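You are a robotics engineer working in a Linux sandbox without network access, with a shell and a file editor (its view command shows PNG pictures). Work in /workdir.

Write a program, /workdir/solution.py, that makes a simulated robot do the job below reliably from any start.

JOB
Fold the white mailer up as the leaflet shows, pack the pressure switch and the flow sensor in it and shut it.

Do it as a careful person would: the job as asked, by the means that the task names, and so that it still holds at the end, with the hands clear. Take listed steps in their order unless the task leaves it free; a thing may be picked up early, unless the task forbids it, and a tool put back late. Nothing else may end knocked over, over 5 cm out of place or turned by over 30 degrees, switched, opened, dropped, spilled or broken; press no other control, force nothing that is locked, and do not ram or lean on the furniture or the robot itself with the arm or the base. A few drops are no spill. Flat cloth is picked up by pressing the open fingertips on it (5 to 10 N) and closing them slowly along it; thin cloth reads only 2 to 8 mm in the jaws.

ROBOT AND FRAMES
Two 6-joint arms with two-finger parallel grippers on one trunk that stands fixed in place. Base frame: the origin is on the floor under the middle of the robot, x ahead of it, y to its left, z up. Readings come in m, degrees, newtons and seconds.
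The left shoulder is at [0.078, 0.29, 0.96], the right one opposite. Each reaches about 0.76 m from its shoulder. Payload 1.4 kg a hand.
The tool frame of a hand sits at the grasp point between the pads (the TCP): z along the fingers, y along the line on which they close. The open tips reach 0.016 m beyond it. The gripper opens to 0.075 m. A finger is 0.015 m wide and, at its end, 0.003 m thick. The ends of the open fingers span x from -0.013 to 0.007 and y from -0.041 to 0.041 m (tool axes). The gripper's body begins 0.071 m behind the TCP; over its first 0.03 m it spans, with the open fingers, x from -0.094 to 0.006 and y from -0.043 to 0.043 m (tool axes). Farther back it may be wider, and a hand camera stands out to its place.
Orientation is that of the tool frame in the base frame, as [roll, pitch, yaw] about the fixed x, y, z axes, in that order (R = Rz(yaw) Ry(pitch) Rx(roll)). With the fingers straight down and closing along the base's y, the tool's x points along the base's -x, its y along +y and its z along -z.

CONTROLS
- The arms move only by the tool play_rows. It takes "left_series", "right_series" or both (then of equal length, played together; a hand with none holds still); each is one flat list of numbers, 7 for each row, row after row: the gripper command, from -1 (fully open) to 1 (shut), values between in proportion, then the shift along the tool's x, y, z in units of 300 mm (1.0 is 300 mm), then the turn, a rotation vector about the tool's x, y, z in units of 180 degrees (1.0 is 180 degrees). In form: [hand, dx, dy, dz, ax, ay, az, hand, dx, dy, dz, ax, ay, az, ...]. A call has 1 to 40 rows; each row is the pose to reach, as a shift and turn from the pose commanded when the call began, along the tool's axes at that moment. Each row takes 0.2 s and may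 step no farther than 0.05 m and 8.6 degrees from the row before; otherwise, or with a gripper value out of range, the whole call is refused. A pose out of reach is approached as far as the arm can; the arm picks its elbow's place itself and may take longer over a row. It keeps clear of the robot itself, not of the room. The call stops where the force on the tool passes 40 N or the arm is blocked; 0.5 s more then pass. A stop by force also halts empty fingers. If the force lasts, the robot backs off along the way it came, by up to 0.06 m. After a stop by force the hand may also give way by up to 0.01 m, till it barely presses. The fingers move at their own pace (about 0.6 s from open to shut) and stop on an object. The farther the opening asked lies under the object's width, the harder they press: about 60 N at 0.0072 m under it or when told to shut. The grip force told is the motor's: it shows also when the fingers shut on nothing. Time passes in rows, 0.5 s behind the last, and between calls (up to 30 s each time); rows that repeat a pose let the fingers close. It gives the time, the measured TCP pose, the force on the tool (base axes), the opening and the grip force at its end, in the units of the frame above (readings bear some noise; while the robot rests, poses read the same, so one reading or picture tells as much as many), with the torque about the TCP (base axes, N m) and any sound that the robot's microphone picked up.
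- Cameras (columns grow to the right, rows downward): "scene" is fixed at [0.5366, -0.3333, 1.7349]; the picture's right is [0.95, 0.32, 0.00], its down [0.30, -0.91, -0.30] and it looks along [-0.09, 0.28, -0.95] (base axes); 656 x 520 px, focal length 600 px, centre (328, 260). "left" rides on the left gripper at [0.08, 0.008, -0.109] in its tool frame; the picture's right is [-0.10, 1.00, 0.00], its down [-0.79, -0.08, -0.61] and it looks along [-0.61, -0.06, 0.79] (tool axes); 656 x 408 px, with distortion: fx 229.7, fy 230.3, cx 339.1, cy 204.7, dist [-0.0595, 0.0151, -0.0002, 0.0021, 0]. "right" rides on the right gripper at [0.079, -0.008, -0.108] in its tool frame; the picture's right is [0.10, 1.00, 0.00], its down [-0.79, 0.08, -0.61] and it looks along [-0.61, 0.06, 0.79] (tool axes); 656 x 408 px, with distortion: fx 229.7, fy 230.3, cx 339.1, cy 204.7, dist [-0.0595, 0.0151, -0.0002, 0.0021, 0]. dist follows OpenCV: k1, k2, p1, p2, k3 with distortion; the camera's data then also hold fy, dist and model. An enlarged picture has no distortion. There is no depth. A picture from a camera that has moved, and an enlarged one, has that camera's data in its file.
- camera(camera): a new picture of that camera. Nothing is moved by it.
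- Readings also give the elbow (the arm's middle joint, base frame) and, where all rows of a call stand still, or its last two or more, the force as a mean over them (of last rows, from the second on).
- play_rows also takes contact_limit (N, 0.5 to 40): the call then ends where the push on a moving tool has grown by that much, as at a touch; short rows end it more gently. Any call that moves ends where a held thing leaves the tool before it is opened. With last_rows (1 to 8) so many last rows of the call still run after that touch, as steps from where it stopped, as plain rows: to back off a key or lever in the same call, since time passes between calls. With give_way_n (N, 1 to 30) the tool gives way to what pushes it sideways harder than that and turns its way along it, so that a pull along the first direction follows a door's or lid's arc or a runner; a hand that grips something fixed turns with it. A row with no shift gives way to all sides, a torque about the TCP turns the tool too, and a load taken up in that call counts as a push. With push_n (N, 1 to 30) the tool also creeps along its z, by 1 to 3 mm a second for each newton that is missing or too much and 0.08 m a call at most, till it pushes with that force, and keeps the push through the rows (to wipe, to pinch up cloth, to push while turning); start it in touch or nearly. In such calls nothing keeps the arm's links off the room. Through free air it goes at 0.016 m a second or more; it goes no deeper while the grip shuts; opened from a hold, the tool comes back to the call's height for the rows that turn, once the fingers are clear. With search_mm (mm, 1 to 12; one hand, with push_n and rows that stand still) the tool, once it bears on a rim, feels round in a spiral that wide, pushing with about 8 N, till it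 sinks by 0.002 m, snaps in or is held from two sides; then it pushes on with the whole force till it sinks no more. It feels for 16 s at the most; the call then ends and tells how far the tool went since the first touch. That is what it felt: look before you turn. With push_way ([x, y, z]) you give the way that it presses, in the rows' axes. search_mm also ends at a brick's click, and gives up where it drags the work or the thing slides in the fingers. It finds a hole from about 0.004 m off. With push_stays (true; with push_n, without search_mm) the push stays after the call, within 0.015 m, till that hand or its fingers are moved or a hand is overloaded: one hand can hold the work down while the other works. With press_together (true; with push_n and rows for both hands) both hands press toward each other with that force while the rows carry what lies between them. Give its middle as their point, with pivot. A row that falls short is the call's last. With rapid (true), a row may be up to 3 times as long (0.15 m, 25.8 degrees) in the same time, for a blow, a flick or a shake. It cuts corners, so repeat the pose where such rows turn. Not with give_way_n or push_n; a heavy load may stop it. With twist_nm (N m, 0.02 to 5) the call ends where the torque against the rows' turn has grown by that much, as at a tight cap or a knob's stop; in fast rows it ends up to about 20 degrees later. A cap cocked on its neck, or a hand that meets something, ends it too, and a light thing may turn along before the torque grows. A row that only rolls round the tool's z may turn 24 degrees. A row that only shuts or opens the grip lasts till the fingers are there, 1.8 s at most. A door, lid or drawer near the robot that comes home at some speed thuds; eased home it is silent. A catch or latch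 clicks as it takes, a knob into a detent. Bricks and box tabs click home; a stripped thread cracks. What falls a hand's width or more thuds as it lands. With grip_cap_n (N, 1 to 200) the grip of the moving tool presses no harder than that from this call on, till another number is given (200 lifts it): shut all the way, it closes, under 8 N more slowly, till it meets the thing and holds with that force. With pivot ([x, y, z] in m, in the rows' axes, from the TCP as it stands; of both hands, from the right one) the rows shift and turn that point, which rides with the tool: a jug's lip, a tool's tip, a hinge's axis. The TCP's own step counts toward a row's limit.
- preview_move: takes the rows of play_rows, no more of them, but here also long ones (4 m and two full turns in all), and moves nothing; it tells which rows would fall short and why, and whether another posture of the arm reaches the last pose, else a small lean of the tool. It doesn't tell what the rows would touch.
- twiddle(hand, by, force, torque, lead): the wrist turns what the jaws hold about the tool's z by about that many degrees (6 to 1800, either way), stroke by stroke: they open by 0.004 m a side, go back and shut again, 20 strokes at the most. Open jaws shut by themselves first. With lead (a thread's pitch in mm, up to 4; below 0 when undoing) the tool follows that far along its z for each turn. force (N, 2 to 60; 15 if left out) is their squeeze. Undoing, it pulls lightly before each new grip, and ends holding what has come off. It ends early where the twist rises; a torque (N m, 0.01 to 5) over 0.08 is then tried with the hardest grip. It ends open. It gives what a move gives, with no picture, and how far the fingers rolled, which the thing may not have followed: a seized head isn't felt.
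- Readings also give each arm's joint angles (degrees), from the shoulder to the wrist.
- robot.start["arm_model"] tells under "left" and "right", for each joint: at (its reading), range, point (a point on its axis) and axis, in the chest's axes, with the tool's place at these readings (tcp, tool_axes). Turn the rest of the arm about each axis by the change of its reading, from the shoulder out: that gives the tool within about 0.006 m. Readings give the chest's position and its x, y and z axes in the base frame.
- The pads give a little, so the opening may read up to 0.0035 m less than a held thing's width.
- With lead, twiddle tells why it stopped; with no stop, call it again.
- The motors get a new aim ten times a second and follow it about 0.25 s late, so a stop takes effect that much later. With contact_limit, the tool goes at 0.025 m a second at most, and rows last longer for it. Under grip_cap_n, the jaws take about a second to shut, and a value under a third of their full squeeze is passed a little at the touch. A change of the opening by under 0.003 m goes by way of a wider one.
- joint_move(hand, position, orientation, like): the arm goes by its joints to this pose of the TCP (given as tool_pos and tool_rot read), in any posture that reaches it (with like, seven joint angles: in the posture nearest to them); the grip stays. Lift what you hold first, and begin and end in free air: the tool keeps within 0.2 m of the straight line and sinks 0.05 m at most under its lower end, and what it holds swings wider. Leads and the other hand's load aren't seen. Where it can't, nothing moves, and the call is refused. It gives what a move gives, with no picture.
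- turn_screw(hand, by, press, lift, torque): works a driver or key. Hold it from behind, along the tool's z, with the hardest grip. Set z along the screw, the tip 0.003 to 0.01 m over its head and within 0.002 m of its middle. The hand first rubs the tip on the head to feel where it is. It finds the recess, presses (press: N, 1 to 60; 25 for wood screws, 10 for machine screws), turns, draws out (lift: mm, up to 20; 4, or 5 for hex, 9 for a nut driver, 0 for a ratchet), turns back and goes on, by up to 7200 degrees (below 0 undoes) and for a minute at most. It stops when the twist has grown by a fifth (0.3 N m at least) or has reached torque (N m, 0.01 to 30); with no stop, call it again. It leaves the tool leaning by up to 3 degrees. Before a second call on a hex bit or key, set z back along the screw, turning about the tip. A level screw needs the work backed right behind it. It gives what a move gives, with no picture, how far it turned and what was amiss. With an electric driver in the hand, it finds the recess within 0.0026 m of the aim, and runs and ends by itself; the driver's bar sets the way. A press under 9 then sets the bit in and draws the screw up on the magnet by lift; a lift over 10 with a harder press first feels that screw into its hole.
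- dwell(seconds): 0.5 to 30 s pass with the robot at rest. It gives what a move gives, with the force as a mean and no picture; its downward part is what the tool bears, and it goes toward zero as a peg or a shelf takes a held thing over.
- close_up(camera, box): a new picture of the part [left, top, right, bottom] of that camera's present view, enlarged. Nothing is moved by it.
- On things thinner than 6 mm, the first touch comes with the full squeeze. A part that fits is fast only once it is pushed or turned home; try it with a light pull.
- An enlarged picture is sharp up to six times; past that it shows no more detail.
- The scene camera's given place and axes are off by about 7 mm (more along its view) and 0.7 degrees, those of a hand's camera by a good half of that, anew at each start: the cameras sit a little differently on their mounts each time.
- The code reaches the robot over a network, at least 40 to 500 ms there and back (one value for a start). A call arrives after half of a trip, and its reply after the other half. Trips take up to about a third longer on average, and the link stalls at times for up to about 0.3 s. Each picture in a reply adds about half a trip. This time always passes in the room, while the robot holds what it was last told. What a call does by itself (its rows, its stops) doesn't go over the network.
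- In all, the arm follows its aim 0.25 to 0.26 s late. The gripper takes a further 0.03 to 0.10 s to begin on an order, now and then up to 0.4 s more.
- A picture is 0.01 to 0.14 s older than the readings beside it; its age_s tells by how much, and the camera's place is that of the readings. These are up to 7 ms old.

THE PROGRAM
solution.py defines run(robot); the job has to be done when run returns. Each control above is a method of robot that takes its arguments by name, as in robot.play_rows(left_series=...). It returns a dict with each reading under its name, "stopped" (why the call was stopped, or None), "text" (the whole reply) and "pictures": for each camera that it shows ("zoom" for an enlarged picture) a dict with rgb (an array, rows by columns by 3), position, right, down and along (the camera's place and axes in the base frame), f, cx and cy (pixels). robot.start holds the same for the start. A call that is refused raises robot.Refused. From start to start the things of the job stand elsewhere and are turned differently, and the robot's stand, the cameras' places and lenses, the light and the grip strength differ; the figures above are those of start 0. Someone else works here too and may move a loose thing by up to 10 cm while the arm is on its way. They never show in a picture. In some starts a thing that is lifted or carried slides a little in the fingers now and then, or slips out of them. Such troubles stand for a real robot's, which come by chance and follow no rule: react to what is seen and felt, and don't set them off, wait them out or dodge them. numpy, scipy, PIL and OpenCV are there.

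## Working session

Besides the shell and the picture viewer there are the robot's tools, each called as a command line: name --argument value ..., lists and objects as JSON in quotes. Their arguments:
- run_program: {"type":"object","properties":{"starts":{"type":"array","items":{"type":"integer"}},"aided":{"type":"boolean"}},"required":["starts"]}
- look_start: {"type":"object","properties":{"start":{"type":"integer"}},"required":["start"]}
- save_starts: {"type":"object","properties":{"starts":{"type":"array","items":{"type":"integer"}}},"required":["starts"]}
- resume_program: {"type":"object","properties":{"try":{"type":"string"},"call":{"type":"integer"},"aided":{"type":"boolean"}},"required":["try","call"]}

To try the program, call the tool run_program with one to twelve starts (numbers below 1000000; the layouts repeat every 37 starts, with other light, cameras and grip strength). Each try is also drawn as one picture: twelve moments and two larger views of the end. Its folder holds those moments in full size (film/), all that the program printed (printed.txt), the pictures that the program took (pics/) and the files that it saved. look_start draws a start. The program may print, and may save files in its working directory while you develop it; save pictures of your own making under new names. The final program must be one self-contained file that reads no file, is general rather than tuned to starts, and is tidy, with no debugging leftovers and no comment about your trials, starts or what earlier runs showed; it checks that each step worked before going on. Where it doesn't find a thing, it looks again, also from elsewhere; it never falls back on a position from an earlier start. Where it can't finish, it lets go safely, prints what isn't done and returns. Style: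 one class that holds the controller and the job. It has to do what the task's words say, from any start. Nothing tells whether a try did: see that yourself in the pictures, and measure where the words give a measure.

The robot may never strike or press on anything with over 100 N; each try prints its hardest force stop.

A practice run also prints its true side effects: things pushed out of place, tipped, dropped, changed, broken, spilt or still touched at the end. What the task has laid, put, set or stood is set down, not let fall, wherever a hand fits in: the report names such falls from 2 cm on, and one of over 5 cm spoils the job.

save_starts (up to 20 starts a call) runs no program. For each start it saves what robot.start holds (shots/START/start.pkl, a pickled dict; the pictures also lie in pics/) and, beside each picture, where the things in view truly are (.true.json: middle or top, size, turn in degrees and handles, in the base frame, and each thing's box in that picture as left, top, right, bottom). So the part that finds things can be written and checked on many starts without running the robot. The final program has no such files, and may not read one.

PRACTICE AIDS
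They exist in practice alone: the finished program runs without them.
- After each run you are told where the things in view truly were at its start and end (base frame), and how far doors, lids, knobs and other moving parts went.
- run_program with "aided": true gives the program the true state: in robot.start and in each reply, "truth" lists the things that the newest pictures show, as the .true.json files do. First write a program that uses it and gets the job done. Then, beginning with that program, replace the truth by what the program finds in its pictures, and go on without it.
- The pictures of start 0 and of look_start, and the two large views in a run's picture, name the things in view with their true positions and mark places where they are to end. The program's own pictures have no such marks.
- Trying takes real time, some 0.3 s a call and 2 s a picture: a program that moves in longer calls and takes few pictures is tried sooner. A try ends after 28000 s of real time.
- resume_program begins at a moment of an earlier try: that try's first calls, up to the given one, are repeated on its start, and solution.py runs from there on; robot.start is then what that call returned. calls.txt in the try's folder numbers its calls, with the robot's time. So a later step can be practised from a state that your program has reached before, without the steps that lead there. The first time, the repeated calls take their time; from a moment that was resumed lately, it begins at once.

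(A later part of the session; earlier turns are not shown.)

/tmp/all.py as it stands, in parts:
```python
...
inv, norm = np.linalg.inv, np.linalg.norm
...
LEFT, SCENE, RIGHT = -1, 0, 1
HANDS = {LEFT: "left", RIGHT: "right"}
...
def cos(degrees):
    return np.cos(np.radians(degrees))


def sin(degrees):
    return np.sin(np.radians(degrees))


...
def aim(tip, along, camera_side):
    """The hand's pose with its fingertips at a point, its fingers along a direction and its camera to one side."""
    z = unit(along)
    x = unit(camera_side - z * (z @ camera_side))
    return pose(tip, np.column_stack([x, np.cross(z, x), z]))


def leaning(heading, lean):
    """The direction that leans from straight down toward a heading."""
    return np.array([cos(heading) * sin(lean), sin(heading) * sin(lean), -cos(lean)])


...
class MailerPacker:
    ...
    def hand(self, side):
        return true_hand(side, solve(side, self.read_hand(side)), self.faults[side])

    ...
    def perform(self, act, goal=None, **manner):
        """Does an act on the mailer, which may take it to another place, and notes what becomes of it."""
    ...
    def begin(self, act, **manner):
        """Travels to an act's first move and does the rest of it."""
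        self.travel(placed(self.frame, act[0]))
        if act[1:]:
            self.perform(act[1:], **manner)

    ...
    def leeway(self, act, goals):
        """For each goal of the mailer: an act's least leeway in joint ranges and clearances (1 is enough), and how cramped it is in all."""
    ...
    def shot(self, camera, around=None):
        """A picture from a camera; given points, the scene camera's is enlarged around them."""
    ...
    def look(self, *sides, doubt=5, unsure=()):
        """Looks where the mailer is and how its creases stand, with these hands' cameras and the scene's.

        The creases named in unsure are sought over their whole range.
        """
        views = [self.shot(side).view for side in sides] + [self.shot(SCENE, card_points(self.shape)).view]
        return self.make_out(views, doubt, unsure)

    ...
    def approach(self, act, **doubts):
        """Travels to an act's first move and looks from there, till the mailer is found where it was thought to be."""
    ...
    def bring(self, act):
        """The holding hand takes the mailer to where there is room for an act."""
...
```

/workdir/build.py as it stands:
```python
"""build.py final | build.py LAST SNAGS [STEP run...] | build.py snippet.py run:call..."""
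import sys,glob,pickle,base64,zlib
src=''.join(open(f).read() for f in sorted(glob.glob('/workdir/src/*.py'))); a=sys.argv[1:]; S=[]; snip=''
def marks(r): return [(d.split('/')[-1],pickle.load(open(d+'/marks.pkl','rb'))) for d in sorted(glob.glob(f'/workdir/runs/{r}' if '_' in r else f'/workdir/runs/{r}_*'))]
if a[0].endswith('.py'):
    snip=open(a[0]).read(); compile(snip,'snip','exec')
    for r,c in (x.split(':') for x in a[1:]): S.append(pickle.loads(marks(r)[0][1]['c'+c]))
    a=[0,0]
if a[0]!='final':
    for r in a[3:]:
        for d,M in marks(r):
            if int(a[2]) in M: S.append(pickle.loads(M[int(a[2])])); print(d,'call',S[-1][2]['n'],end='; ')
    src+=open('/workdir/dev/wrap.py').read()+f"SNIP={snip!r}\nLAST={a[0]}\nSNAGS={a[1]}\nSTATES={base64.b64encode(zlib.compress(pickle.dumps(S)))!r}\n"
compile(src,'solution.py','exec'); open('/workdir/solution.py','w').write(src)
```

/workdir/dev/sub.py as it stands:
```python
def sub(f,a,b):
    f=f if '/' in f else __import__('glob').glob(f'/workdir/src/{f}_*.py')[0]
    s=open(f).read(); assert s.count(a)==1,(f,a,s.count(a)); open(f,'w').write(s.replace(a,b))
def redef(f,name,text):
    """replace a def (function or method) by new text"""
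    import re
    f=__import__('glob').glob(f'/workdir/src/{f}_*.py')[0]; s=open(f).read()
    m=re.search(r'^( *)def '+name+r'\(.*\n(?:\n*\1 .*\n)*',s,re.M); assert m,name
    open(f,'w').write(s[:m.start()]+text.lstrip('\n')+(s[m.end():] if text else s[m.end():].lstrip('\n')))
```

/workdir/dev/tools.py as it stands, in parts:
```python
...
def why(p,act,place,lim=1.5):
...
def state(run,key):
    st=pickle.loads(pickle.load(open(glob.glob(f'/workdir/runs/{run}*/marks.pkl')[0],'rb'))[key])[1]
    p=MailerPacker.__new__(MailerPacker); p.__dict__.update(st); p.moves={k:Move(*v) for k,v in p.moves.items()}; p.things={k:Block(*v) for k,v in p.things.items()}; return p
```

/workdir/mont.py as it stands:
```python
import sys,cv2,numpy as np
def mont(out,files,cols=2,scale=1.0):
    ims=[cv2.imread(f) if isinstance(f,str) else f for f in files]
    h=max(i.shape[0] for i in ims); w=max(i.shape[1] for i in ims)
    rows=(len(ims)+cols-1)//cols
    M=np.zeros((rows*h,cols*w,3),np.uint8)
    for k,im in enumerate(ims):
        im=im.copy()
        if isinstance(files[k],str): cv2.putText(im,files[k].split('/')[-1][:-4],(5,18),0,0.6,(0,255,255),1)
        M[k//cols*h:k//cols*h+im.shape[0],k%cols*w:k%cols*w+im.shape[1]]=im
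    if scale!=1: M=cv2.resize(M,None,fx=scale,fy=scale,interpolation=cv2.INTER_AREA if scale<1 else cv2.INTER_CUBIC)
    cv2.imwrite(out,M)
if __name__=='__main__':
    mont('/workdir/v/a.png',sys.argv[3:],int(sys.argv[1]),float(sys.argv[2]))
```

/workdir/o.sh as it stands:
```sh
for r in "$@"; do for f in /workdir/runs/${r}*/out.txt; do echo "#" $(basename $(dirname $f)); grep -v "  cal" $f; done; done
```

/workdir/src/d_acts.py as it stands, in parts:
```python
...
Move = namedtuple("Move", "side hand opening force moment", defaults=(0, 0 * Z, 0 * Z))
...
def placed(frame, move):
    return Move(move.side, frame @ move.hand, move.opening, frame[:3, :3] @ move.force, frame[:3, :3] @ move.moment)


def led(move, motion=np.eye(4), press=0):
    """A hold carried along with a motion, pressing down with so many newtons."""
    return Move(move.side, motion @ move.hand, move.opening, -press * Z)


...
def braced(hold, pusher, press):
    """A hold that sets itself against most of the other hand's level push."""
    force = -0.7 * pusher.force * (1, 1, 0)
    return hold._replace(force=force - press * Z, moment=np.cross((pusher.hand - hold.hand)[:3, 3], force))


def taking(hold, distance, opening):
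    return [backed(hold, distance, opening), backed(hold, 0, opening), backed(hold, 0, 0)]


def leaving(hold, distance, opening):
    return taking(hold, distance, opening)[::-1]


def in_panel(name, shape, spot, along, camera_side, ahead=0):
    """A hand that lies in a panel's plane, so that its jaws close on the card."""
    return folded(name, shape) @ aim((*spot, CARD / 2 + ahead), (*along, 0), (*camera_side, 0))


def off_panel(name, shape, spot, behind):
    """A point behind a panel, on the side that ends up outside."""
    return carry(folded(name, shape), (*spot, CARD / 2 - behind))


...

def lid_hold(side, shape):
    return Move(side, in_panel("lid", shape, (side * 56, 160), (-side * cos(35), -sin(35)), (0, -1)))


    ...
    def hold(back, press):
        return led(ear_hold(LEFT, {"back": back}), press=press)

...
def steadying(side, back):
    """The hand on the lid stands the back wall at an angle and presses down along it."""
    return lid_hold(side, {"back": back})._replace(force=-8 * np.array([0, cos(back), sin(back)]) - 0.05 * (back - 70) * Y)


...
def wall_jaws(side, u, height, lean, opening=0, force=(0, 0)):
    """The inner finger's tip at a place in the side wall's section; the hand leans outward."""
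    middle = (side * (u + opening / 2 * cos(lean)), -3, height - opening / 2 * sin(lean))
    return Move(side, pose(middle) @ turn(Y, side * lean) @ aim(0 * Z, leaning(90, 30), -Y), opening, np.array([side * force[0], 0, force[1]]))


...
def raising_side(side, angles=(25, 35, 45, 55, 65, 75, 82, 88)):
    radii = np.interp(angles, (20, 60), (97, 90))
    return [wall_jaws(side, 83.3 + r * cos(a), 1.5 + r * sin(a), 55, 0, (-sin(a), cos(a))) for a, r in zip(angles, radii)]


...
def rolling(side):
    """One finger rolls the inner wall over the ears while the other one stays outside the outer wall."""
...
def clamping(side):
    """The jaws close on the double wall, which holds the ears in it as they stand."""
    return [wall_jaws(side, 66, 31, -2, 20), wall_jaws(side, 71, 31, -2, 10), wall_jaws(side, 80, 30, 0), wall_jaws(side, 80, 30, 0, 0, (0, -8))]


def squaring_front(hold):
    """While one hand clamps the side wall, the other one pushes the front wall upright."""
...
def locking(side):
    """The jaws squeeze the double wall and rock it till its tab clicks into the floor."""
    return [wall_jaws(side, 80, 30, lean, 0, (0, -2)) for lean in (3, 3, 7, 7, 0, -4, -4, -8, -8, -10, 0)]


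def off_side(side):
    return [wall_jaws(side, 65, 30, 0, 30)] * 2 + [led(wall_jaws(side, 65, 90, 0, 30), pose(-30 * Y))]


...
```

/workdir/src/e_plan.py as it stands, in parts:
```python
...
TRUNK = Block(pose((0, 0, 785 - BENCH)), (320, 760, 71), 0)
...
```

View /workdir/v/a.png

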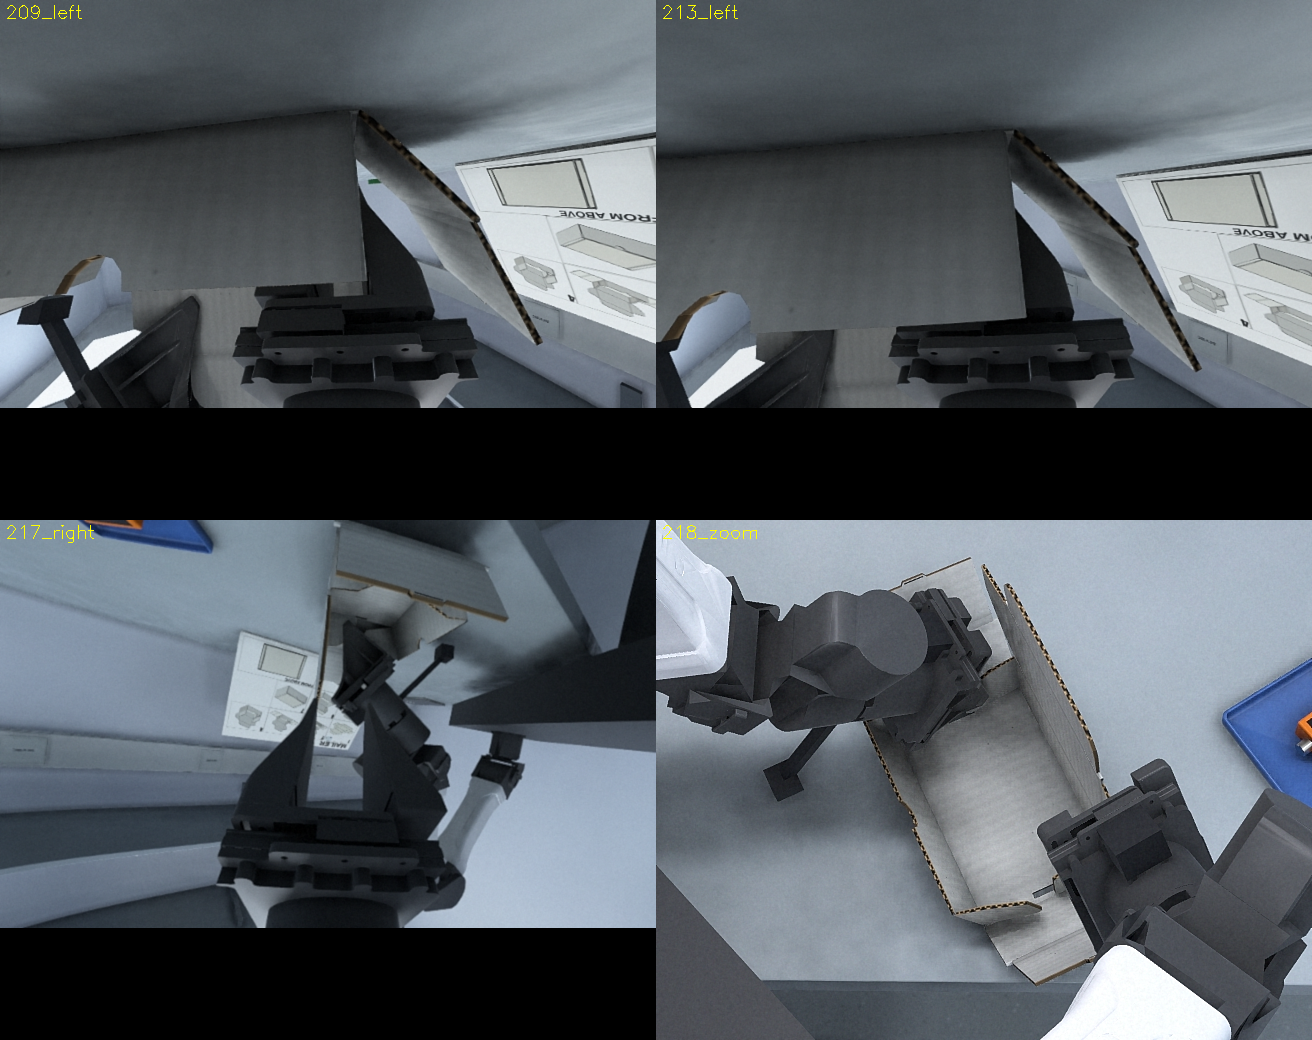

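```bash
cd /workdir && cat > x.py <<'E'
say({str(k):round(v) for k,v in p.shape.items()})
h=placed(inv(p.frame),Move(LEFT,p.hand(LEFT)))
say(h.hand.round(2))
h=led(h,press=6)
s=squaring_front(h)
p.perform([h],grip=5)
p.begin(s[:2],grip=5)
for k in (2,4): p.perform(s[k:k+2],grip=5)
p.perform([s[6]],grip=5)
p.shot(LEFT); p.shot(RIGHT)
p.perform([s[6]]*3)
p.perform(s[-2:])
p.look(*HANDS,unsure=["front"])
E
python3 build.py x.py 074:173
```

```text
(no output)
```

resume_program --try "074_start3" --call 173 --aided true

```text
start 3: the program ran to its end; ended at 382 s after 4 calls; force stops 0; side effects: mailer left back ear is still touched; mailer left front ear is still touched; picture: runs/075_start3/film.png
truly, at the start (base frame, m): white mailer middle [0.473, -0.019, 0.741], turned 45.0 degrees; pressure switch middle [0.598, -0.169, 0.754], turned 173.0 degrees; white mailer inside top [0.47, -0.017, 0.743], turned 45.0 degrees; flow sensor middle [0.579, -0.257, 0.754], turned 163.0 degrees; mailer leaflet middle [0.592, 0.355, 0.873], turned -39.0 degrees; white mailer right lid wing middle [0.426, 0.156, 0.741], turned to 0.0 degrees (shut 90.0, open 0.0); white mailer tuck flap middle [0.31, 0.142, 0.741], turned to -0.0 degrees (shut 90.0, open 0.0); white mailer lid middle [0.362, 0.091, 0.741], turned to -0.0 degrees (shut 90.0, open 0.0); white mailer right back ear middle [0.49, 0.108, 0.741], turned to 0.0 degrees (shut 90.0, open 0.0)
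truly, at the end (base frame, m): white mailer middle [0.382, -0.035, 0.742], turned -110.0 degrees; pressure switch middle [0.598, -0.169, 0.754], turned 173.0 degrees; white mailer inside top [0.386, -0.037, 0.743], turned -110.0 degrees; flow sensor middle [0.579, -0.257, 0.754], turned 163.0 degrees; white mailer left back ear middle [0.435, 0.029, 0.767], turned to 94.4 degrees (shut 90.0, open 0.0); white mailer left outer wall middle [0.417, 0.061, 0.761], turned to 46.7 degrees (shut 90.0, open 0.0); white mailer left front ear middle [0.37, 0.052, 0.774], turned to 96.4 degrees (shut 90.0, open 0.0); white mailer left wall top middle [0.424, 0.081, 0.784], turned to 14.4 degrees (shut 90.0, open 0.0); white mailer left inner wall middle [0.429, 0.094, 0.811], turned to 1.4 degrees (shut 90.0, open 0.0); white mailer front wall middle [0.324, -0.014, 0.767], turned to 68.0 degrees (shut 90.0, open 0.0); white mailer back wall middle [0.429, -0.052, 0.77], turned to 92.7 degrees (shut 90.0, open 0.0); white mailer left lid wing middle [0.456, 0.037, 0.847], turned to 0.0 degrees (shut 90.0, open 0.0); white mailer right front ear middle [0.314, -0.103, 0.775], turned to 72.3 degrees (shut 90.0, open 0.0); white mailer lid middle [0.425, -0.05, 0.847], turned to 1.5 degrees (shut 90.0, open 0.0); white mailer right outer wall middle [0.347, -0.133, 0.761], turned to 42.3 degrees (shut 90.0, open 0.0); white mailer right wall top middle [0.34, -0.154, 0.783], turned to 12.8 degrees (shut 90.0, open 0.0)
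truly, parts that move: white mailer right lid wing turns from 90 (shut) to 0 (open) degrees: 0 at the start, -0.5 to 0.9 on the way, 0.9 at the end; white mailer tuck flap turns from 90 (shut) to 0 (open) degrees: -0 at the start, -0 to 0.3 on the way, 0.3 at the end; white mailer lid turns from 90 (shut) to 0 (open) degrees: -0 at the start, -0 to 6.4 on the way, 1.5 at the end; white mailer right back ear turns from 90 (shut) to 0 (open) degrees: 0 at the start, 0 to 87.8 on the way, 87.8 at the end; white mailer left inner wall turns from 90 (shut) to 0 (open) degrees: 1.4 at the start, 1.4 to 1.4 on the way, 1.4 at the end; white mailer left wall top turns from 90 (shut) to 0 (open) degrees: 14.5 at the start, 14.4 to 14.5 on the way, 14.4 at the end; white mailer back wall turns from 90 (shut) to 0 (open) degrees: 76.8 at the start, 76.8 to 92.8 on the way, 92.7 at the end; white mailer right inner wall turns from 90 (shut) to 0 (open) degrees: 1.3 at the start, 1.3 to 1.3 on the way, 1.3 at the end
```

```bash
cd /workdir && sh o.sh 075; python3 mont.py 2 1 $(ls runs/075*/pics/*.png | tail -5 | head -4)
```

```text
# 075_start3
{'x': 377, 'y': -34, 'yaw': -109, 'z': 0, 'back': 93, 'tip': 0, 'front': 68, 'lid': 1, "('back ear', 1)": 82, "('front ear', 1)": 73, "('outer', 1)": 45, "('top', 1)": 5, "('inner', 1)": 5, "('back ear', -1)": 97, "('front ear', -1)": 95, "('outer', -1)": 50, "('top', -1)": 5, "('inner', -1)": 5}
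[[ 4.000e-02 -1.000e+00 -4.000e-02 -7.683e+01]
 [-5.900e-01 -6.000e-02  8.000e-01  1.897e+01]
 [-8.000e-01 -1.000e-02 -6.000e-01  1.590e+01]
 [ 0.000e+00  0.000e+00  0.000e+00  1.000e+00]]
174 <module>: L(-77 19 16)+0-0+1 o2.9 F11
   ! 176 right hand o row 1 (row 1: the arm would meet the robot's body; short by 
176 <module>: R(18 -81 32)+2-22+46 o0.0 F3
   ! 177 right hand o row 2 (row 2: the arm would meet the other arm; short by 0.0
177 <module>: L(-75 16 14)+0+0+0 o2.9 F14 R(18 -87 87)+0+0+0 o0.0 F2 box(3, 0, -1, 0) SNAG an arm could not follow
== end t=382 cpu=0
```

View /workdir/v/a.png

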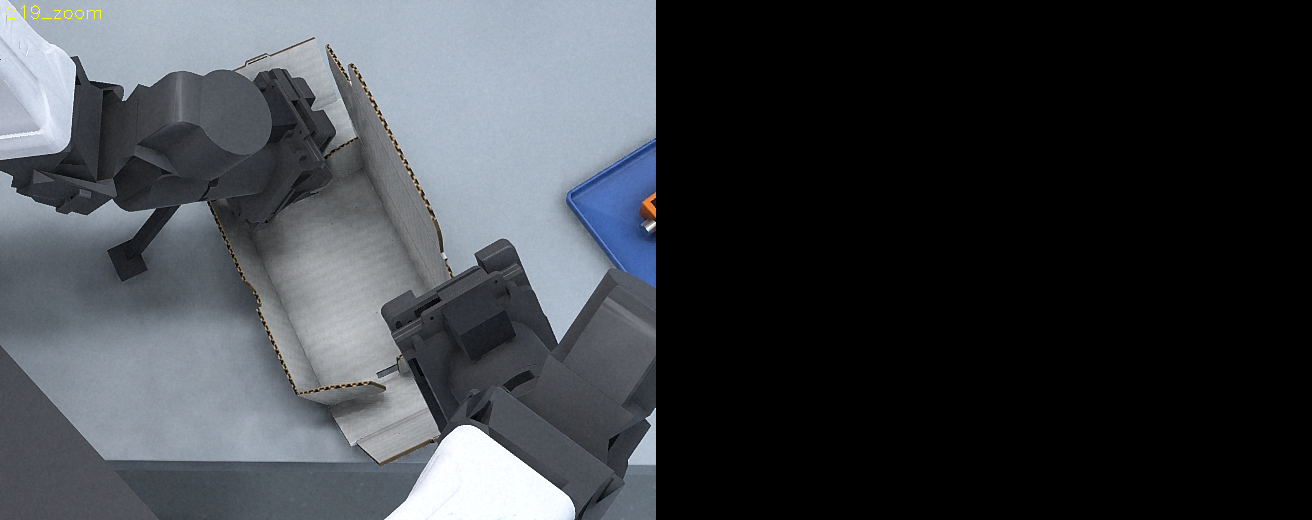

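```bash
cd /workdir && python3 - <<'E'
exec(open('dev/sub.py').read())
redef('d','squaring_front','''
def squaring_front(hold):
    """While one hand pinches the ears lightly, the other one pushes the front wall upright."""
    def finger(angle, radius=42, force=0):
        tip = off_panel("front", {"front": angle}, (-25 * hold.side, -51.5 - radius), 5)
        return Move(-hold.side, aim(tip, leaning(90 - 55 * hold.side, 26), -hold.side * X - 0.3 * Y), 0, force * Y)

    pushes = [finger(angle, force=force) for angle, force in ((70, 1), (80, 2), (90, 3), (96, 3), (96, 3))]
    return [finger(60, 95), finger(52)] + [(push, braced(hold, push, 8)) for push in pushes] + [(finger(84), hold), finger(70, 95)]
''')
E
cat > /tmp/t.py <<'E'
exec(open('/workdir/dev/tools.py').read())
p=state('074','c173')
h=placed(inv(p.frame),Move(LEFT,p.hand(LEFT)))
why(p,[h]+squaring_front(h),p.place,3)
print(TRUNK)
tip=off_panel("front", {"front": 52}, (18, -51.5 - 42), 5)
why(p,[h,Move(1,aim(tip, leaning(140, 38),  X - Y))],p.place,5)
E
python3 /tmp/t.py; cat src/e_plan.py; tail -3 runs/075*/calls.txt | cut -c1-400
```

```text
[ 377.3  -34.5 -108.5] {'Ltable': (1.8, 0), 'arms': (-0.7, 5), 'Rtrunk': (1.9, 2)}
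Block(frame=array([[ 1.,  0.,  0.,  0.],
       [ 0.,  1.,  0.,  0.],
       [ 0.,  0.,  1., 45.],
       [ 0.,  0.,  0.,  1.]]), size=(320, 760, 71), misfit=0)
[ 377.3  -34.5 -108.5] {'Ltable': (1.8, 0), 'Rj3+': (3.9, 1), 'Rtrunk': (-2.4, 1), 'arms': (1.6, 1), 'bench': (3.2, 0)}


# ---------------------------------------------------------------- where there is room to work

TRUNK = Block(pose((0, 0, 785 - BENCH)), (320, 760, 71), 0)
STATIONS = np.array(list(itertools.product(range(270, 600, 10), range(-200, 310, 12), range(-150, 20, 4))), float)


def block_room(block, points):
    """Distance of points from a block; below 0 inside."""
    into = inv(block.frame @ pose(block.size[2] / 2 * Z))
    beyond = np.abs(into[:3, :3] @ points.reshape(-1, 3).T + into[:3, 3:]) - np.array(block.size)[:, None] / 2
    return (norm(np.maximum(beyond, 0), axis=0) + np.minimum(beyond.max(0), 0)).reshape(points.shape[:-1])


def arms_room(balls, others):
    squares = (balls ** 2).sum(-1)[..., None] + (others ** 2).sum(-1)[..., None, :] - 2 * balls @ np.swapaxes(others, -1, -2)
    return (np.sqrt(np.abs(squares)) - BALL_RADII - BALL_RADII[:, None]).min((-1, -2))


def frames_at(places):
    return pose(places * (1, 1, 0)) @ turn(Z, places[:, 2])


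def line(start, end, step):
    return np.linspace(start, end, int(np.abs((end - start) / step).max()) + 2)


def route(start, goal, room, wanted, step, detours):
    """The corners of a way from start to goal that keeps the wanted room (less near its ends), by up to two detours; and what it lacks."""
    ends = room(np.array([start, goal]))

    def lack(a, b):
        points = line(a, b, step)
        near_ends = [have - 2 + np.abs((points - end) / step).max(1) for end, have in zip((start, goal), ends)]
        return max(0, (np.minimum(wanted, np.minimum(*near_ends)) - room(points)).max())

    best = (lack(start, goal), [start, goal])
    tried = []
    for via in sorted(detours, key=lambda via: norm((via - start) / step) + norm((via - goal) / step)):
        if not best[0] or len(tried) > 60:
            break
        if room(via[None])[0] >= min(wanted, *ends):
            tried.append((via, lack(start, via), lack(via, goal)))
            best = min(best, (max(tried[-1][1:]), [start, via, goal]), key=lambda way: way[0])
    firsts, seconds = (sorted(tried, key=lambda entry: entry[leg])[:10] for leg in (1, 2))
    for (a, first, _), (b, _, last) in itertools.product(firsts, seconds):
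        if max(first, last) < best[0]:
            best = min(best, (max(first, last, lack(a, b)), [start, a, b, goal]), key=lambda way: way[0])
    return best[::-1]
175 379.6 s play_rows
176 380.6 s play_rows
177 381.7 s play_rows
```

```bash
cd /workdir && cat > /tmp/t.py <<'E'
exec(open('/workdir/dev/tools.py').read())
p=state('074','c173')
h=placed(inv(p.frame),Move(LEFT,p.hand(LEFT)))
R=[]
P=np.array([p.place,(420,-40,-100),(400,-30,-90)])
for u,hd,lean,cam in itertools.product((30,55),(130,150,170,190),(20,32,44),(-40,-20,0,20)):
    act=[h]+[Move(1,aim(off_panel("front", {"front": a}, (u, -51.5 - r), 5), leaning(hd, lean), leaning(cam,90))) for a,r in((60,95),(52,42),(96,42))]
    l=[p.leeway(act,q[None])[1][0] for q in P]
    R.append((round(min(l),1),u,hd,lean,cam,np.round(l,1)))
for r in sorted(R,key=lambda r:-r[0])[:14]: print(r)
E
python3 /tmp/t.py
```

```text
(np.float64(2.9), 55, 190, 44, 0, array([2.9, 4.8, 3.2]))
(np.float64(2.3), 55, 190, 44, 20, array([2.3, 4.3, 4.2]))
(np.float64(2.2), 30, 170, 44, 0, array([2.2, 3.3, 2.3]))
(np.float64(2.1), 55, 150, 32, 20, array([2.5, 3.2, 2.1]))
(np.float64(2.1), 55, 170, 32, 20, array([2.9, 3.7, 2.1]))
(np.float64(1.9), 30, 190, 44, 20, array([3. , 3.4, 1.9]))
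(np.float64(1.9), 55, 170, 32, 0, array([3.4, 3.4, 1.9]))
(np.float64(1.8), 55, 150, 32, 0, array([3.1, 3.3, 1.8]))
(np.float64(1.8), 55, 190, 32, 20, array([3.9, 3.2, 1.8]))
(np.float64(1.7), 30, 170, 44, 20, array([1.7, 2.7, 2.4]))
(np.float64(1.7), 55, 130, 32, 20, array([2.1, 2.3, 1.7]))
(np.float64(1.6), 30, 150, 44, 0, array([1.8, 2.5, 1.6]))
(np.float64(1.5), 55, 190, 32, -20, array([3.1, 3. , 1.5]))
(np.float64(1.5), 55, 190, 32, 0, array([3.6, 3. , 1.5]))
```

```bash
cd /workdir && python3 - <<'E'
exec(open('dev/sub.py').read())
sub('d','(-25 * hold.side, -51.5 - radius), 5)','(-45 * hold.side, -51.5 - radius), 5)')
sub('d','aim(tip, leaning(90 - 55 * hold.side, 26), -hold.side * X - 0.3 * Y)','aim(tip, leaning(90 - 88 * hold.side, 42), -hold.side * X + 0.15 * Y)')
E
sed -i '1d;3d' x.py; python3 build.py x.py 074:173
```

```text
(no output)
```

resume_program --try "074_start3" --call 173 --aided true

```text
start 3: the program ran to its end; ended at 389 s after 13 calls; force stops 0; side effects: mailer left front ear is still touched; mailer left back ear is still touched; picture: runs/076_start3/film.png
truly, at the start (base frame, m): white mailer middle [0.473, -0.019, 0.741], turned 45.0 degrees; pressure switch middle [0.598, -0.169, 0.754], turned 173.0 degrees; white mailer inside top [0.47, -0.017, 0.743], turned 45.0 degrees; flow sensor middle [0.579, -0.257, 0.754], turned 163.0 degrees; mailer leaflet middle [0.592, 0.355, 0.873], turned -39.0 degrees; white mailer right lid wing middle [0.426, 0.156, 0.741], turned to 0.0 degrees (shut 90.0, open 0.0); white mailer tuck flap middle [0.31, 0.142, 0.741], turned to -0.0 degrees (shut 90.0, open 0.0); white mailer lid middle [0.362, 0.091, 0.741], turned to -0.0 degrees (shut 90.0, open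 0.0); white mailer right back ear middle [0.49, 0.108, 0.741], turned to 0.0 degrees (shut 90.0, open 0.0)
truly, at the end (base frame, m): white mailer middle [0.392, -0.036, 0.742], turned -104.0 degrees; pressure switch middle [0.598, -0.169, 0.754], turned 173.0 degrees; white mailer inside top [0.396, -0.037, 0.743], turned -104.0 degrees; flow sensor middle [0.579, -0.257, 0.754], turned 163.0 degrees; white mailer left back ear middle [0.438, 0.035, 0.767], turned to 89.9 degrees (shut 90.0, open 0.0); white mailer left outer wall middle [0.416, 0.064, 0.762], turned to 46.7 degrees (shut 90.0, open 0.0); white mailer left wall top middle [0.421, 0.084, 0.785], turned to 14.4 degrees (shut 90.0, open 0.0); white mailer left front ear middle [0.372, 0.052, 0.774], turned to 88.8 degrees (shut 90.0, open 0.0); white mailer left inner wall middle [0.424, 0.097, 0.811], turned to 1.4 degrees (shut 90.0, open 0.0); white mailer back wall middle [0.441, -0.048, 0.769], turned to 92.4 degrees (shut 90.0, open 0.0); white mailer left lid wing middle [0.458, 0.043, 0.847], turned to 0.0 degrees (shut 90.0, open 0.0); white mailer front wall middle [0.332, -0.021, 0.767], turned to 69.0 degrees (shut 90.0, open 0.0); white mailer right front ear middle [0.331, -0.11, 0.774], turned to 72.3 degrees (shut 90.0, open 0.0); white mailer lid middle [0.436, -0.046, 0.847], turned to 1.3 degrees (shut 90.0, open 0.0); white mailer right outer wall middle [0.367, -0.136, 0.76], turned to 42.3 degrees (shut 90.0, open 0.0); white mailer right wall top middle [0.362, -0.158, 0.782], turned to 12.8 degrees (shut 90.0, open 0.0)
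truly, parts that move: white mailer right lid wing turns from 90 (shut) to 0 (open) degrees: 0 at the start, 0 to 0.9 on the way, 0.9 at the end; white mailer tuck flap turns from 90 (shut) to 0 (open) degrees: -0 at the start, -0 to -0 on the way, -0 at the end; white mailer lid turns from 90 (shut) to 0 (open) degrees: -0 at the start, -0 to 1.5 on the way, 1.3 at the end; white mailer right back ear turns from 90 (shut) to 0 (open) degrees: 0 at the start, 0 to 87.7 on the way, 87.6 at the end; white mailer left back ear turns from 90 (shut) to 0 (open) degrees: 94.2 at the start, 89.8 to 94.4 on the way, 89.9 at the end; white mailer left outer wall turns from 90 (shut) to 0 (open) degrees: 46.7 at the start, 46.7 to 46.7 on the way, 46.7 at the end; white mailer left front ear turns from 90 (shut) to 0 (open) degrees: 96.8 at the start, 88.3 to 96.8 on the way, 88.8 at the end; white mailer left wall top turns from 90 (shut) to 0 (open) degrees: 14.4 at the start, 14.4 to 14.4 on the way, 14.4 at the end
```

```bash
cd /workdir && sh o.sh 076; python3 mont.py 2 1 $(ls runs/076*/pics/*.png | tail -5 | head -4)
```

```text
# 076_start3
174 <module>: L(-77 19 16)+0-0+1 o2.9 F10
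176 <module>: R(45 -81 32)+1-2-1 o0.0 F3
177 <module>: L(-77 19 16)-2-1-0 o2.9 F13 R(45 -64 42)+3-6-2 o0.0 F5 box(0, 6, 3, 1) feL=92
178 <module>: L(-77 19 16)-5-0+0 o3.4 F10 R(45 -52 44)+5-5-2 o0.0 F6 box(-2, 13, 7, 2) feL=89
179 <module>: L(-77 19 16)-5-0+0 o3.4 F10 R(45 -52 44)+5-5-2 o0.0 F6
182 <module>: L(-77 19 16)-5-0-0 o2.2 F12 R(45 -52 44)+6-5-3 o0.0 F5 box(-2, 13, 7, 1) beL=90
183 <module>: L(-77 19 16)-3+0+1 o1.9 F7 R(45 -89 89)-0+0-0 o0.0 F3 box(1, 10, 5, 0)
186 <module>: box(1, 1, 1, 0) LOOK 0.85/786 feL~95(89) outL~50(47) topL~5(14) inL~5(1) topR~5(13) inR~5
== end t=388 cpu=2
```

View /workdir/v/a.png

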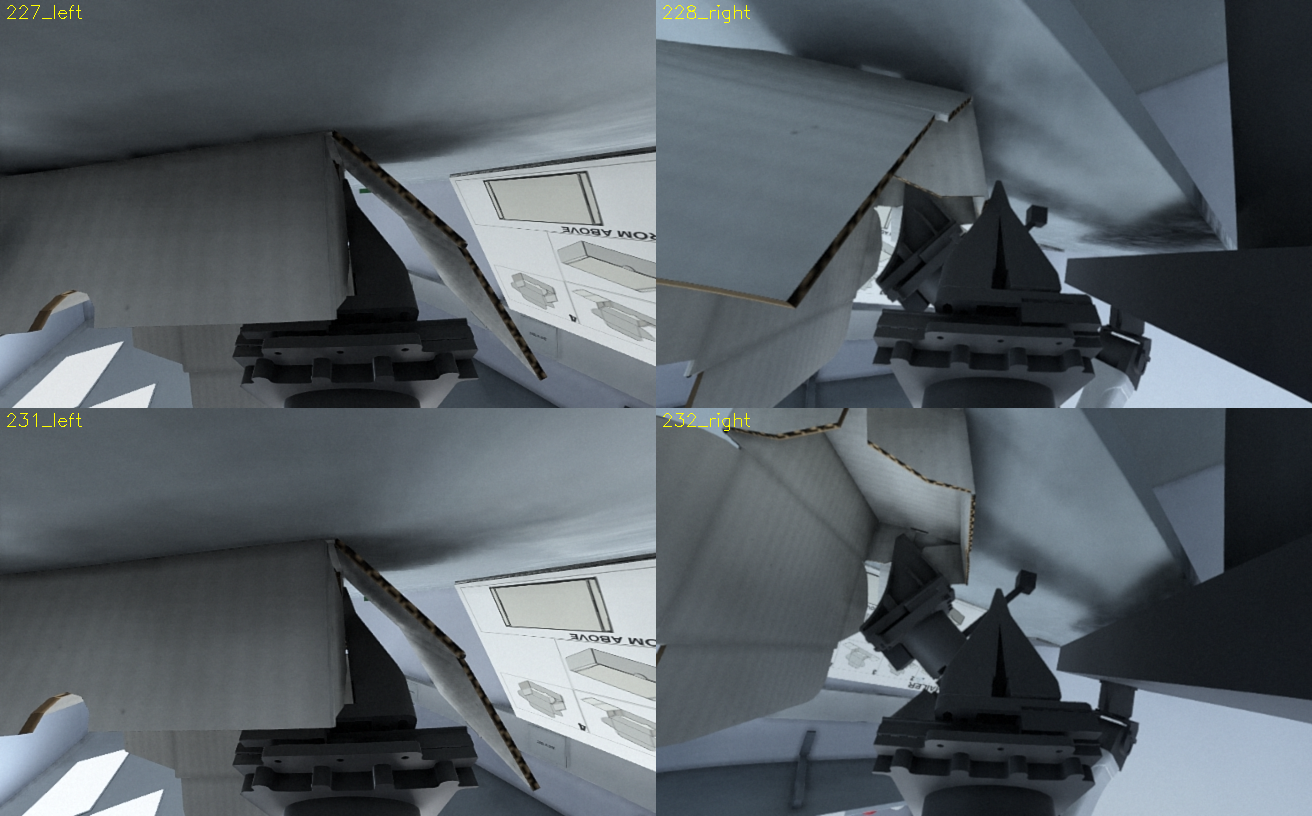

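```bash
cd /workdir && python3 - <<'E'
exec(open('dev/sub.py').read())
redef('d','squaring','')
redef('d','straddling_ears','''
def straddling_ears(side):
    return [ear_jaws(side, *numbers) for numbers in ((104, -20, 100, 40), (104, 0, 62, 40), (104, 8, 36, 40),
                                                     (78, 8, 34, 30), (78, 6, 22, 14), (79, 6, 12, 9))]


def ears_hold(side, _):
    return ear_jaws(side, 80, 6, 12)
''')
redef('d','ear_jaws','''
def ear_jaws(side, u, v, height, opening=0):
    """Jaws that reach over the front wall and straddle both ears of a side, the outer finger at u."""
    return Move(side, aim((side * (u - opening / 2), v, height), leaning(90, 42), -Y), opening)
''')
redef('d','squaring_front','''
def squaring_front(side, angle):
    """The jaws turn the front wall upright from that angle."""
    return [led(front_hold(side, {"front": a}), press=8) for a in (*np.linspace(angle, 96, 6), 96)] + [{"front": 90}]
''')
E
cat > /tmp/t.py <<'E'
exec(open('/workdir/dev/tools.py').read())
p=state('074','c164')
h=ears_hold(LEFT,0)
for cam in (-1,1):
  for ang in (0,15,30):
    def front_hold(side, shape): return Move(side, in_panel("front", shape, (side * 45, -81.5), (-side*sin(ang), cos(ang)), (cam, 0)))
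    print(cam,ang,end=' '); why(p,[h]+taking(front_hold(1,p.shape),75,38)+squaring_front(1,66),p.place,3)
E
python3 /tmp/t.py
```

```text
-1 0 [ 361.4  -31.7 -105.4] {'Rj6+': (-8.1, 1), 'arms': (-1.5, 7), 'Rtrunk': (2.3, 4), 'card': (-0.1, 11), 'bench': (2.1, 0)}
-1 15 [ 361.4  -31.7 -105.4] {'Rj3+': (1.9, 4), 'Rj6+': (-6.3, 1), 'Rtrunk': (1.8, 1), 'arms': (0.8, 8), 'card': (-0.1, 11), 'bench': (2.1, 0)}
-1 30 [ 361.4  -31.7 -105.4] {'Rj3+': (-1.1, 1), 'Rj6+': (-4.2, 1), 'Rtrunk': (0.2, 1), 'card': (-0.1, 11), 'bench': (2.1, 0)}
1 0 [ 361.4  -31.7 -105.4] {'arms': (-5.4, 7), 'card': (-0.1, 11), 'bench': (2.1, 0)}
1 15 [ 361.4  -31.7 -105.4] {'arms': (-2.2, 7), 'card': (-0.1, 11), 'bench': (2.1, 0)}
1 30 [ 361.4  -31.7 -105.4] {'Rj3+': (1.9, 1), 'Rtrunk': (2.1, 1), 'card': (-0.1, 11), 'bench': (2.1, 0)}
```

```bash
cd /workdir && python3 - <<'E'
exec(open('dev/sub.py').read())
sub('d','def lid_hold(','''def slant_front_hold(side, shape):
    return Move(side, in_panel("front", shape, (side * 42, -80), (-side * sin(28), cos(28)), (side, 0)))


def lid_hold(''')
sub('d','led(front_hold(side, {"front": a})','led(slant_front_hold(side, {"front": a})')
E
cat > x.py <<'E'
a=straddling_ears(LEFT)
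p.perform(a[:4]+[steadying(RIGHT,96)]+a[4:]+[ears_hold(LEFT,0)]*2+[{"back":92,("front ear",-1):90,("back ear",-1):90,("back ear",1):88}])
p.perform([led(ears_hold(LEFT,0),press=3)]*2,grip=4)
p.holders={LEFT}
p.perform(leaving(p.hold(RIGHT),75,32))
p.approach(taking(slant_front_hold(RIGHT,p.shape),75,38),unsure=["front"])
p.perform(taking(slant_front_hold(RIGHT,p.shape),75,38))
s=squaring_front(RIGHT,p.shape["front"])
p.perform(s[:4]); p.perform(s[4:])
p.perform([p.hold(LEFT)]*3)
p.perform([led(slant_front_hold(RIGHT,p.shape))]+leaving(slant_front_hold(RIGHT,p.shape),75,32))
p.look(RIGHT,unsure=["front"])
E
python3 build.py x.py 074:162
```

```text
(no output)
```

resume_program --try "074_start3" --call 162 --aided true

```text
start 3: the program ran to its end; ended at 384 s after 13 calls; force stops 0; side effects: mailer left back ear is still touched; picture: runs/077_start3/film.png
truly, at the start (base frame, m): white mailer middle [0.473, -0.019, 0.741], turned 45.0 degrees; pressure switch middle [0.598, -0.169, 0.754], turned 173.0 degrees; white mailer inside top [0.47, -0.017, 0.743], turned 45.0 degrees; flow sensor middle [0.579, -0.257, 0.754], turned 163.0 degrees; mailer leaflet middle [0.592, 0.355, 0.873], turned -39.0 degrees; white mailer right lid wing middle [0.426, 0.156, 0.741], turned to 0.0 degrees (shut 90.0, open 0.0); white mailer tuck flap middle [0.31, 0.142, 0.741], turned to -0.0 degrees (shut 90.0, open 0.0); white mailer lid middle [0.362, 0.091, 0.741], turned to -0.0 degrees (shut 90.0, open 0.0); white mailer right back ear middle [0.49, 0.108, 0.741], turned to 0.0 degrees (shut 90.0, open 0.0)
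truly, at the end (base frame, m): white mailer middle [0.372, -0.028, 0.741], turned -107.0 degrees; pressure switch middle [0.598, -0.169, 0.754], turned 173.0 degrees; white mailer inside top [0.376, -0.029, 0.743], turned -107.0 degrees; flow sensor middle [0.579, -0.257, 0.754], turned 163.0 degrees; white mailer left back ear middle [0.422, 0.039, 0.767], turned to 93.2 degrees (shut 90.0, open 0.0); white mailer left outer wall middle [0.404, 0.077, 0.749], turned to 16.2 degrees (shut 90.0, open 0.0); white mailer left front ear middle [0.358, 0.075, 0.771], turned to 48.4 degrees (shut 90.0, open 0.0); white mailer left wall top middle [0.412, 0.105, 0.759], turned to 13.7 degrees (shut 90.0, open 0.0); white mailer right front ear middle [0.31, -0.1, 0.773], turned to 72.5 degrees (shut 90.0, open 0.0); white mailer left inner wall middle [0.42, 0.13, 0.774], turned to 1.0 degrees (shut 90.0, open 0.0); white mailer right inner wall middle [0.33, -0.166, 0.805], turned to 1.3 degrees (shut 90.0, open 0.0); white mailer right wall top middle [0.335, -0.15, 0.78], turned to 12.8 degrees (shut 90.0, open 0.0); white mailer back wall middle [0.42, -0.043, 0.769], turned to 92.6 degrees (shut 90.0, open 0.0); white mailer front wall middle [0.315, -0.011, 0.768], turned to 73.5 degrees (shut 90.0, open 0.0); white mailer left lid wing middle [0.443, 0.047, 0.847], turned to 0.0 degrees (shut 90.0, open 0.0); white mailer right lid wing middle [0.389, -0.129, 0.847], turned to -0.3 degrees (shut 90.0, open 0.0)
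truly, parts that move: white mailer right lid wing turns from 90 (shut) to 0 (open) degrees: 0 at the start, -0.3 to 0.4 on the way, -0.3 at the end; white mailer tuck flap turns from 90 (shut) to 0 (open) degrees: -0 at the start, -0 to 0.3 on the way, 0.3 at the end; white mailer lid turns from 90 (shut) to 0 (open) degrees: -0 at the start, -0 to 3.8 on the way, 1 at the end; white mailer right back ear turns from 90 (shut) to 0 (open) degrees: 0 at the start, 0 to 87.8 on the way, 87.7 at the end; white mailer left inner wall turns from 90 (shut) to 0 (open) degrees: 1.4 at the start, 1 to 1.4 on the way, 1 at the end; white mailer left wall top turns from 90 (shut) to 0 (open) degrees: 14.5 at the start, 13.7 to 14.5 on the way, 13.7 at the end; white mailer back wall turns from 90 (shut) to 0 (open) degrees: 76.8 at the start, 76.8 to 92.9 on the way, 92.6 at the end; white mailer right inner wall turns from 90 (shut) to 0 (open) degrees: 1.3 at the start, 1.3 to 1.3 on the way, 1.3 at the end
```

```bash
cd /workdir && sh o.sh 077
```

```text
# 077_start3
163 <module>: L(-80 6 12)-0+2+4 o1.9 F15 R(56 40 109)-0+1+1 o2.2 F11 box(-2, 3, -2, 0) back=93 beR=88 feL=60 beL=95 outL=40
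164 <module>: L(-80 6 12)-1+2+3 o2.9 F11
165 <module>: R(117 36 152)+1+0-2 o32.2 F2 lid=1
168 approach: box(1, 0, 0, 0) outL=38 LOOK 0.88/788 feL~88(59) topL~5(14) inL~5(1) topR~5(13) inR~5(1)
169 <module>: R(42 -63 28)+1-0-0 o2.4 F3
170 <module>: R(42 -54 30)+2-1-1 o2.4 F8 feL=40 outL=9 front=84 feR=78
171 <module>: R(42 -49 30)+2-0-1 o2.6 F13 box(0, 2, 0, 0) feL=24 outL=2 front=93 outR=41 feR=88
172 <module>: L(-78 1 12)-1+3+4 o1.9 F5
173 <module>: R(77 -52 96)+1+2-1 o32.4 F2 feL=48 outL=16 front=74 feR=72
175 <module>: box(1, 1, 0, 0) LOOK 0.82/545 feL~87(48) beL~100(93) outL~23(16) topL~5(14) inL~5(1) topR~5(13) inR~5(1)
== end t=383 cpu=2
```

```bash
cd /workdir && python3 - <<'E'
exec(open('dev/sub.py').read())
redef('d','straddling_ears','''
def straddling_ears(side):
    return [ear_jaws(side, *numbers) for numbers in ((106, -20, 100, 40), (106, 0, 62, 40), (106, 9, 34, 40),
                                                     (80, 9, 30, 30), (79, 7, 24, 10), (80, 5, 12, 8))]
''')
sub('d','leaning(90, 42), -Y), opening)','leaning(90, np.interp(height, (12, 28), (43, 56))), -Y), opening)')
sub('d','ear_jaws(side, 80, 6, 12)','ear_jaws(side, 79, 5, 12)')
E
python3 build.py x.py 074:162
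```

```text
(no output)
```

resume_program --try "074_start3" --call 162 --aided true

```text
start 3: the program ran to its end; ended at 385 s after 13 calls; force stops 0; side effects: mailer left front ear is still touched; mailer left back ear is still touched; picture: runs/078_start3/film.png
truly, at the start (base frame, m): white mailer middle [0.473, -0.019, 0.741], turned 45.0 degrees; pressure switch middle [0.598, -0.169, 0.754], turned 173.0 degrees; white mailer inside top [0.47, -0.017, 0.743], turned 45.0 degrees; flow sensor middle [0.579, -0.257, 0.754], turned 163.0 degrees; mailer leaflet middle [0.592, 0.355, 0.873], turned -39.0 degrees; white mailer right lid wing middle [0.426, 0.156, 0.741], turned to 0.0 degrees (shut 90.0, open 0.0); white mailer tuck flap middle [0.31, 0.142, 0.741], turned to -0.0 degrees (shut 90.0, open 0.0); white mailer lid middle [0.362, 0.091, 0.741], turned to -0.0 degrees (shut 90.0, open 0.0); white mailer right back ear middle [0.49, 0.108, 0.741], turned to 0.0 degrees (shut 90.0, open 0.0)
truly, at the end (base frame, m): white mailer middle [0.368, -0.028, 0.742], turned -105.0 degrees; pressure switch middle [0.598, -0.169, 0.754], turned 173.0 degrees; white mailer inside top [0.371, -0.029, 0.743], turned -105.0 degrees; flow sensor middle [0.579, -0.257, 0.754], turned 163.0 degrees; white mailer left outer wall middle [0.395, 0.071, 0.762], turned to 45.4 degrees (shut 90.0, open 0.0); white mailer left front ear middle [0.362, 0.056, 0.767], turned to 91.3 degrees (shut 90.0, open 0.0); white mailer left back ear middle [0.416, 0.041, 0.767], turned to 91.0 degrees (shut 90.0, open 0.0); white mailer left wall top middle [0.4, 0.091, 0.784], turned to 14.4 degrees (shut 90.0, open 0.0); white mailer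 left inner wall middle [0.404, 0.105, 0.81], turned to 1.4 degrees (shut 90.0, open 0.0); white mailer right front ear middle [0.319, -0.099, 0.767], turned to 87.6 degrees (shut 90.0, open 0.0); white mailer right inner wall middle [0.329, -0.168, 0.805], turned to 1.3 degrees (shut 90.0, open 0.0); white mailer front wall middle [0.319, -0.015, 0.769], turned to 92.4 degrees (shut 90.0, open 0.0); white mailer right wall top middle [0.333, -0.151, 0.78], turned to 12.8 degrees (shut 90.0, open 0.0); white mailer back wall middle [0.416, -0.042, 0.77], turned to 92.4 degrees (shut 90.0, open 0.0); white mailer right lid wing middle [0.387, -0.129, 0.847], turned to 0.0 degrees (shut 90.0, open 0.0); white mailer left lid wing middle [0.436, 0.048, 0.847], turned to 0.0 degrees (shut 90.0, open 0.0)
truly, parts that move: white mailer right lid wing turns from 90 (shut) to 0 (open) degrees: 0 at the start, 0 to 0.4 on the way, 0 at the end; white mailer tuck flap turns from 90 (shut) to 0 (open) degrees: -0 at the start, -0 to 0.3 on the way, 0.3 at the end; white mailer lid turns from 90 (shut) to 0 (open) degrees: -0 at the start, -0 to 6.4 on the way, 1.2 at the end; white mailer right back ear turns from 90 (shut) to 0 (open) degrees: 0 at the start, 0 to 87.8 on the way, 87.7 at the end; white mailer left inner wall turns from 90 (shut) to 0 (open) degrees: 1.4 at the start, 1.4 to 1.4 on the way, 1.4 at the end; white mailer left wall top turns from 90 (shut) to 0 (open) degrees: 14.5 at the start, 14.4 to 14.5 on the way, 14.4 at the end; white mailer back wall turns from 90 (shut) to 0 (open) degrees: 76.8 at the start, 76.8 to 92.8 on the way, 92.4 at the end; white mailer right inner wall turns from 90 (shut) to 0 (open) degrees: 1.3 at the start, 1.3 to 1.3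 on the way, 1.3 at the end
```

```bash
cd /workdir && sh o.sh 078
```

```text
# 078_start3
163 <module>: L(-79 5 12)-1+4+4 o1.9 F8 R(56 40 109)-0+3+1 o2.2 F10 box(-2, 2, -2, 1) back=91 lid=6 beR=86 feL=95 beL=94
164 <module>: L(-79 5 12)-2+3+2 o2.9 F4 box(-2, 2, -2, 0)
165 <module>: R(117 36 152)+1+0-1 o32.2 F2 box(-2, 2, -1, 0) lid=1
168 approach: box(0, 0, 1, 0) LOOK 0.87/790 topL~5(14) inL~5(1) topR~5(13) inR~5(1)
169 <module>: R(42 -63 28)-0-0+0 o2.4 F2
170 <module>: R(42 -54 30)+2-1-1 o2.4 F9 box(0, -1, 1, 0) feL=91 beL=91 front=84 outR=41 feR=78
171 <module>: R(42 -49 30)+2-2+0 o2.6 F13 box(0, -1, 2, 0) outL=45 front=93 feR=88
172 <module>: L(-77 2 12)-2-1-1 o2.2 F3
173 <module>: R(77 -51 96)+1+2-1 o32.4 F3
175 <module>: box(1, 1, 1, 0) LOOK 0.78/494 front~96(92) beL~99(91) topL~5(14) inL~5(1) feR~73(88) topR~5(13) inR~5(1)
== end t=384 cpu=2
```

```bash
cd /workdir && cat > x.py <<'E'
p.shape.update({"front":92,"back":92,("front ear",1):88,("front ear",-1):91,("back ear",-1):91})
S=RIGHT
up=[wall_jaws(S,200,90,55),wall_jaws(S,180,48,55)]+raising_side(S,(35,45,55,65,75,82,88))
p.bring(up+rolling(S)+clamping(S)+locking(S))
p.perform([led(p.hold(-S),press=8)])
p.approach(up)
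p.perform(up)
r=rolling(S)
for part in (r[:5],r[5:8],r[8:]): p.perform(part)
p.perform(clamping(S),grip=10)
lock=locking(S)
for k in range(0,11,4):
    p.perform(lock[k:k+4])
    if p.clicks: break
p.perform(off_side(S)+[{("outer",S):90,("top",S):90,("inner",S):90}])
p.look(S)
E
python3 build.py x.py 078:175
```

```text
(no output)
```

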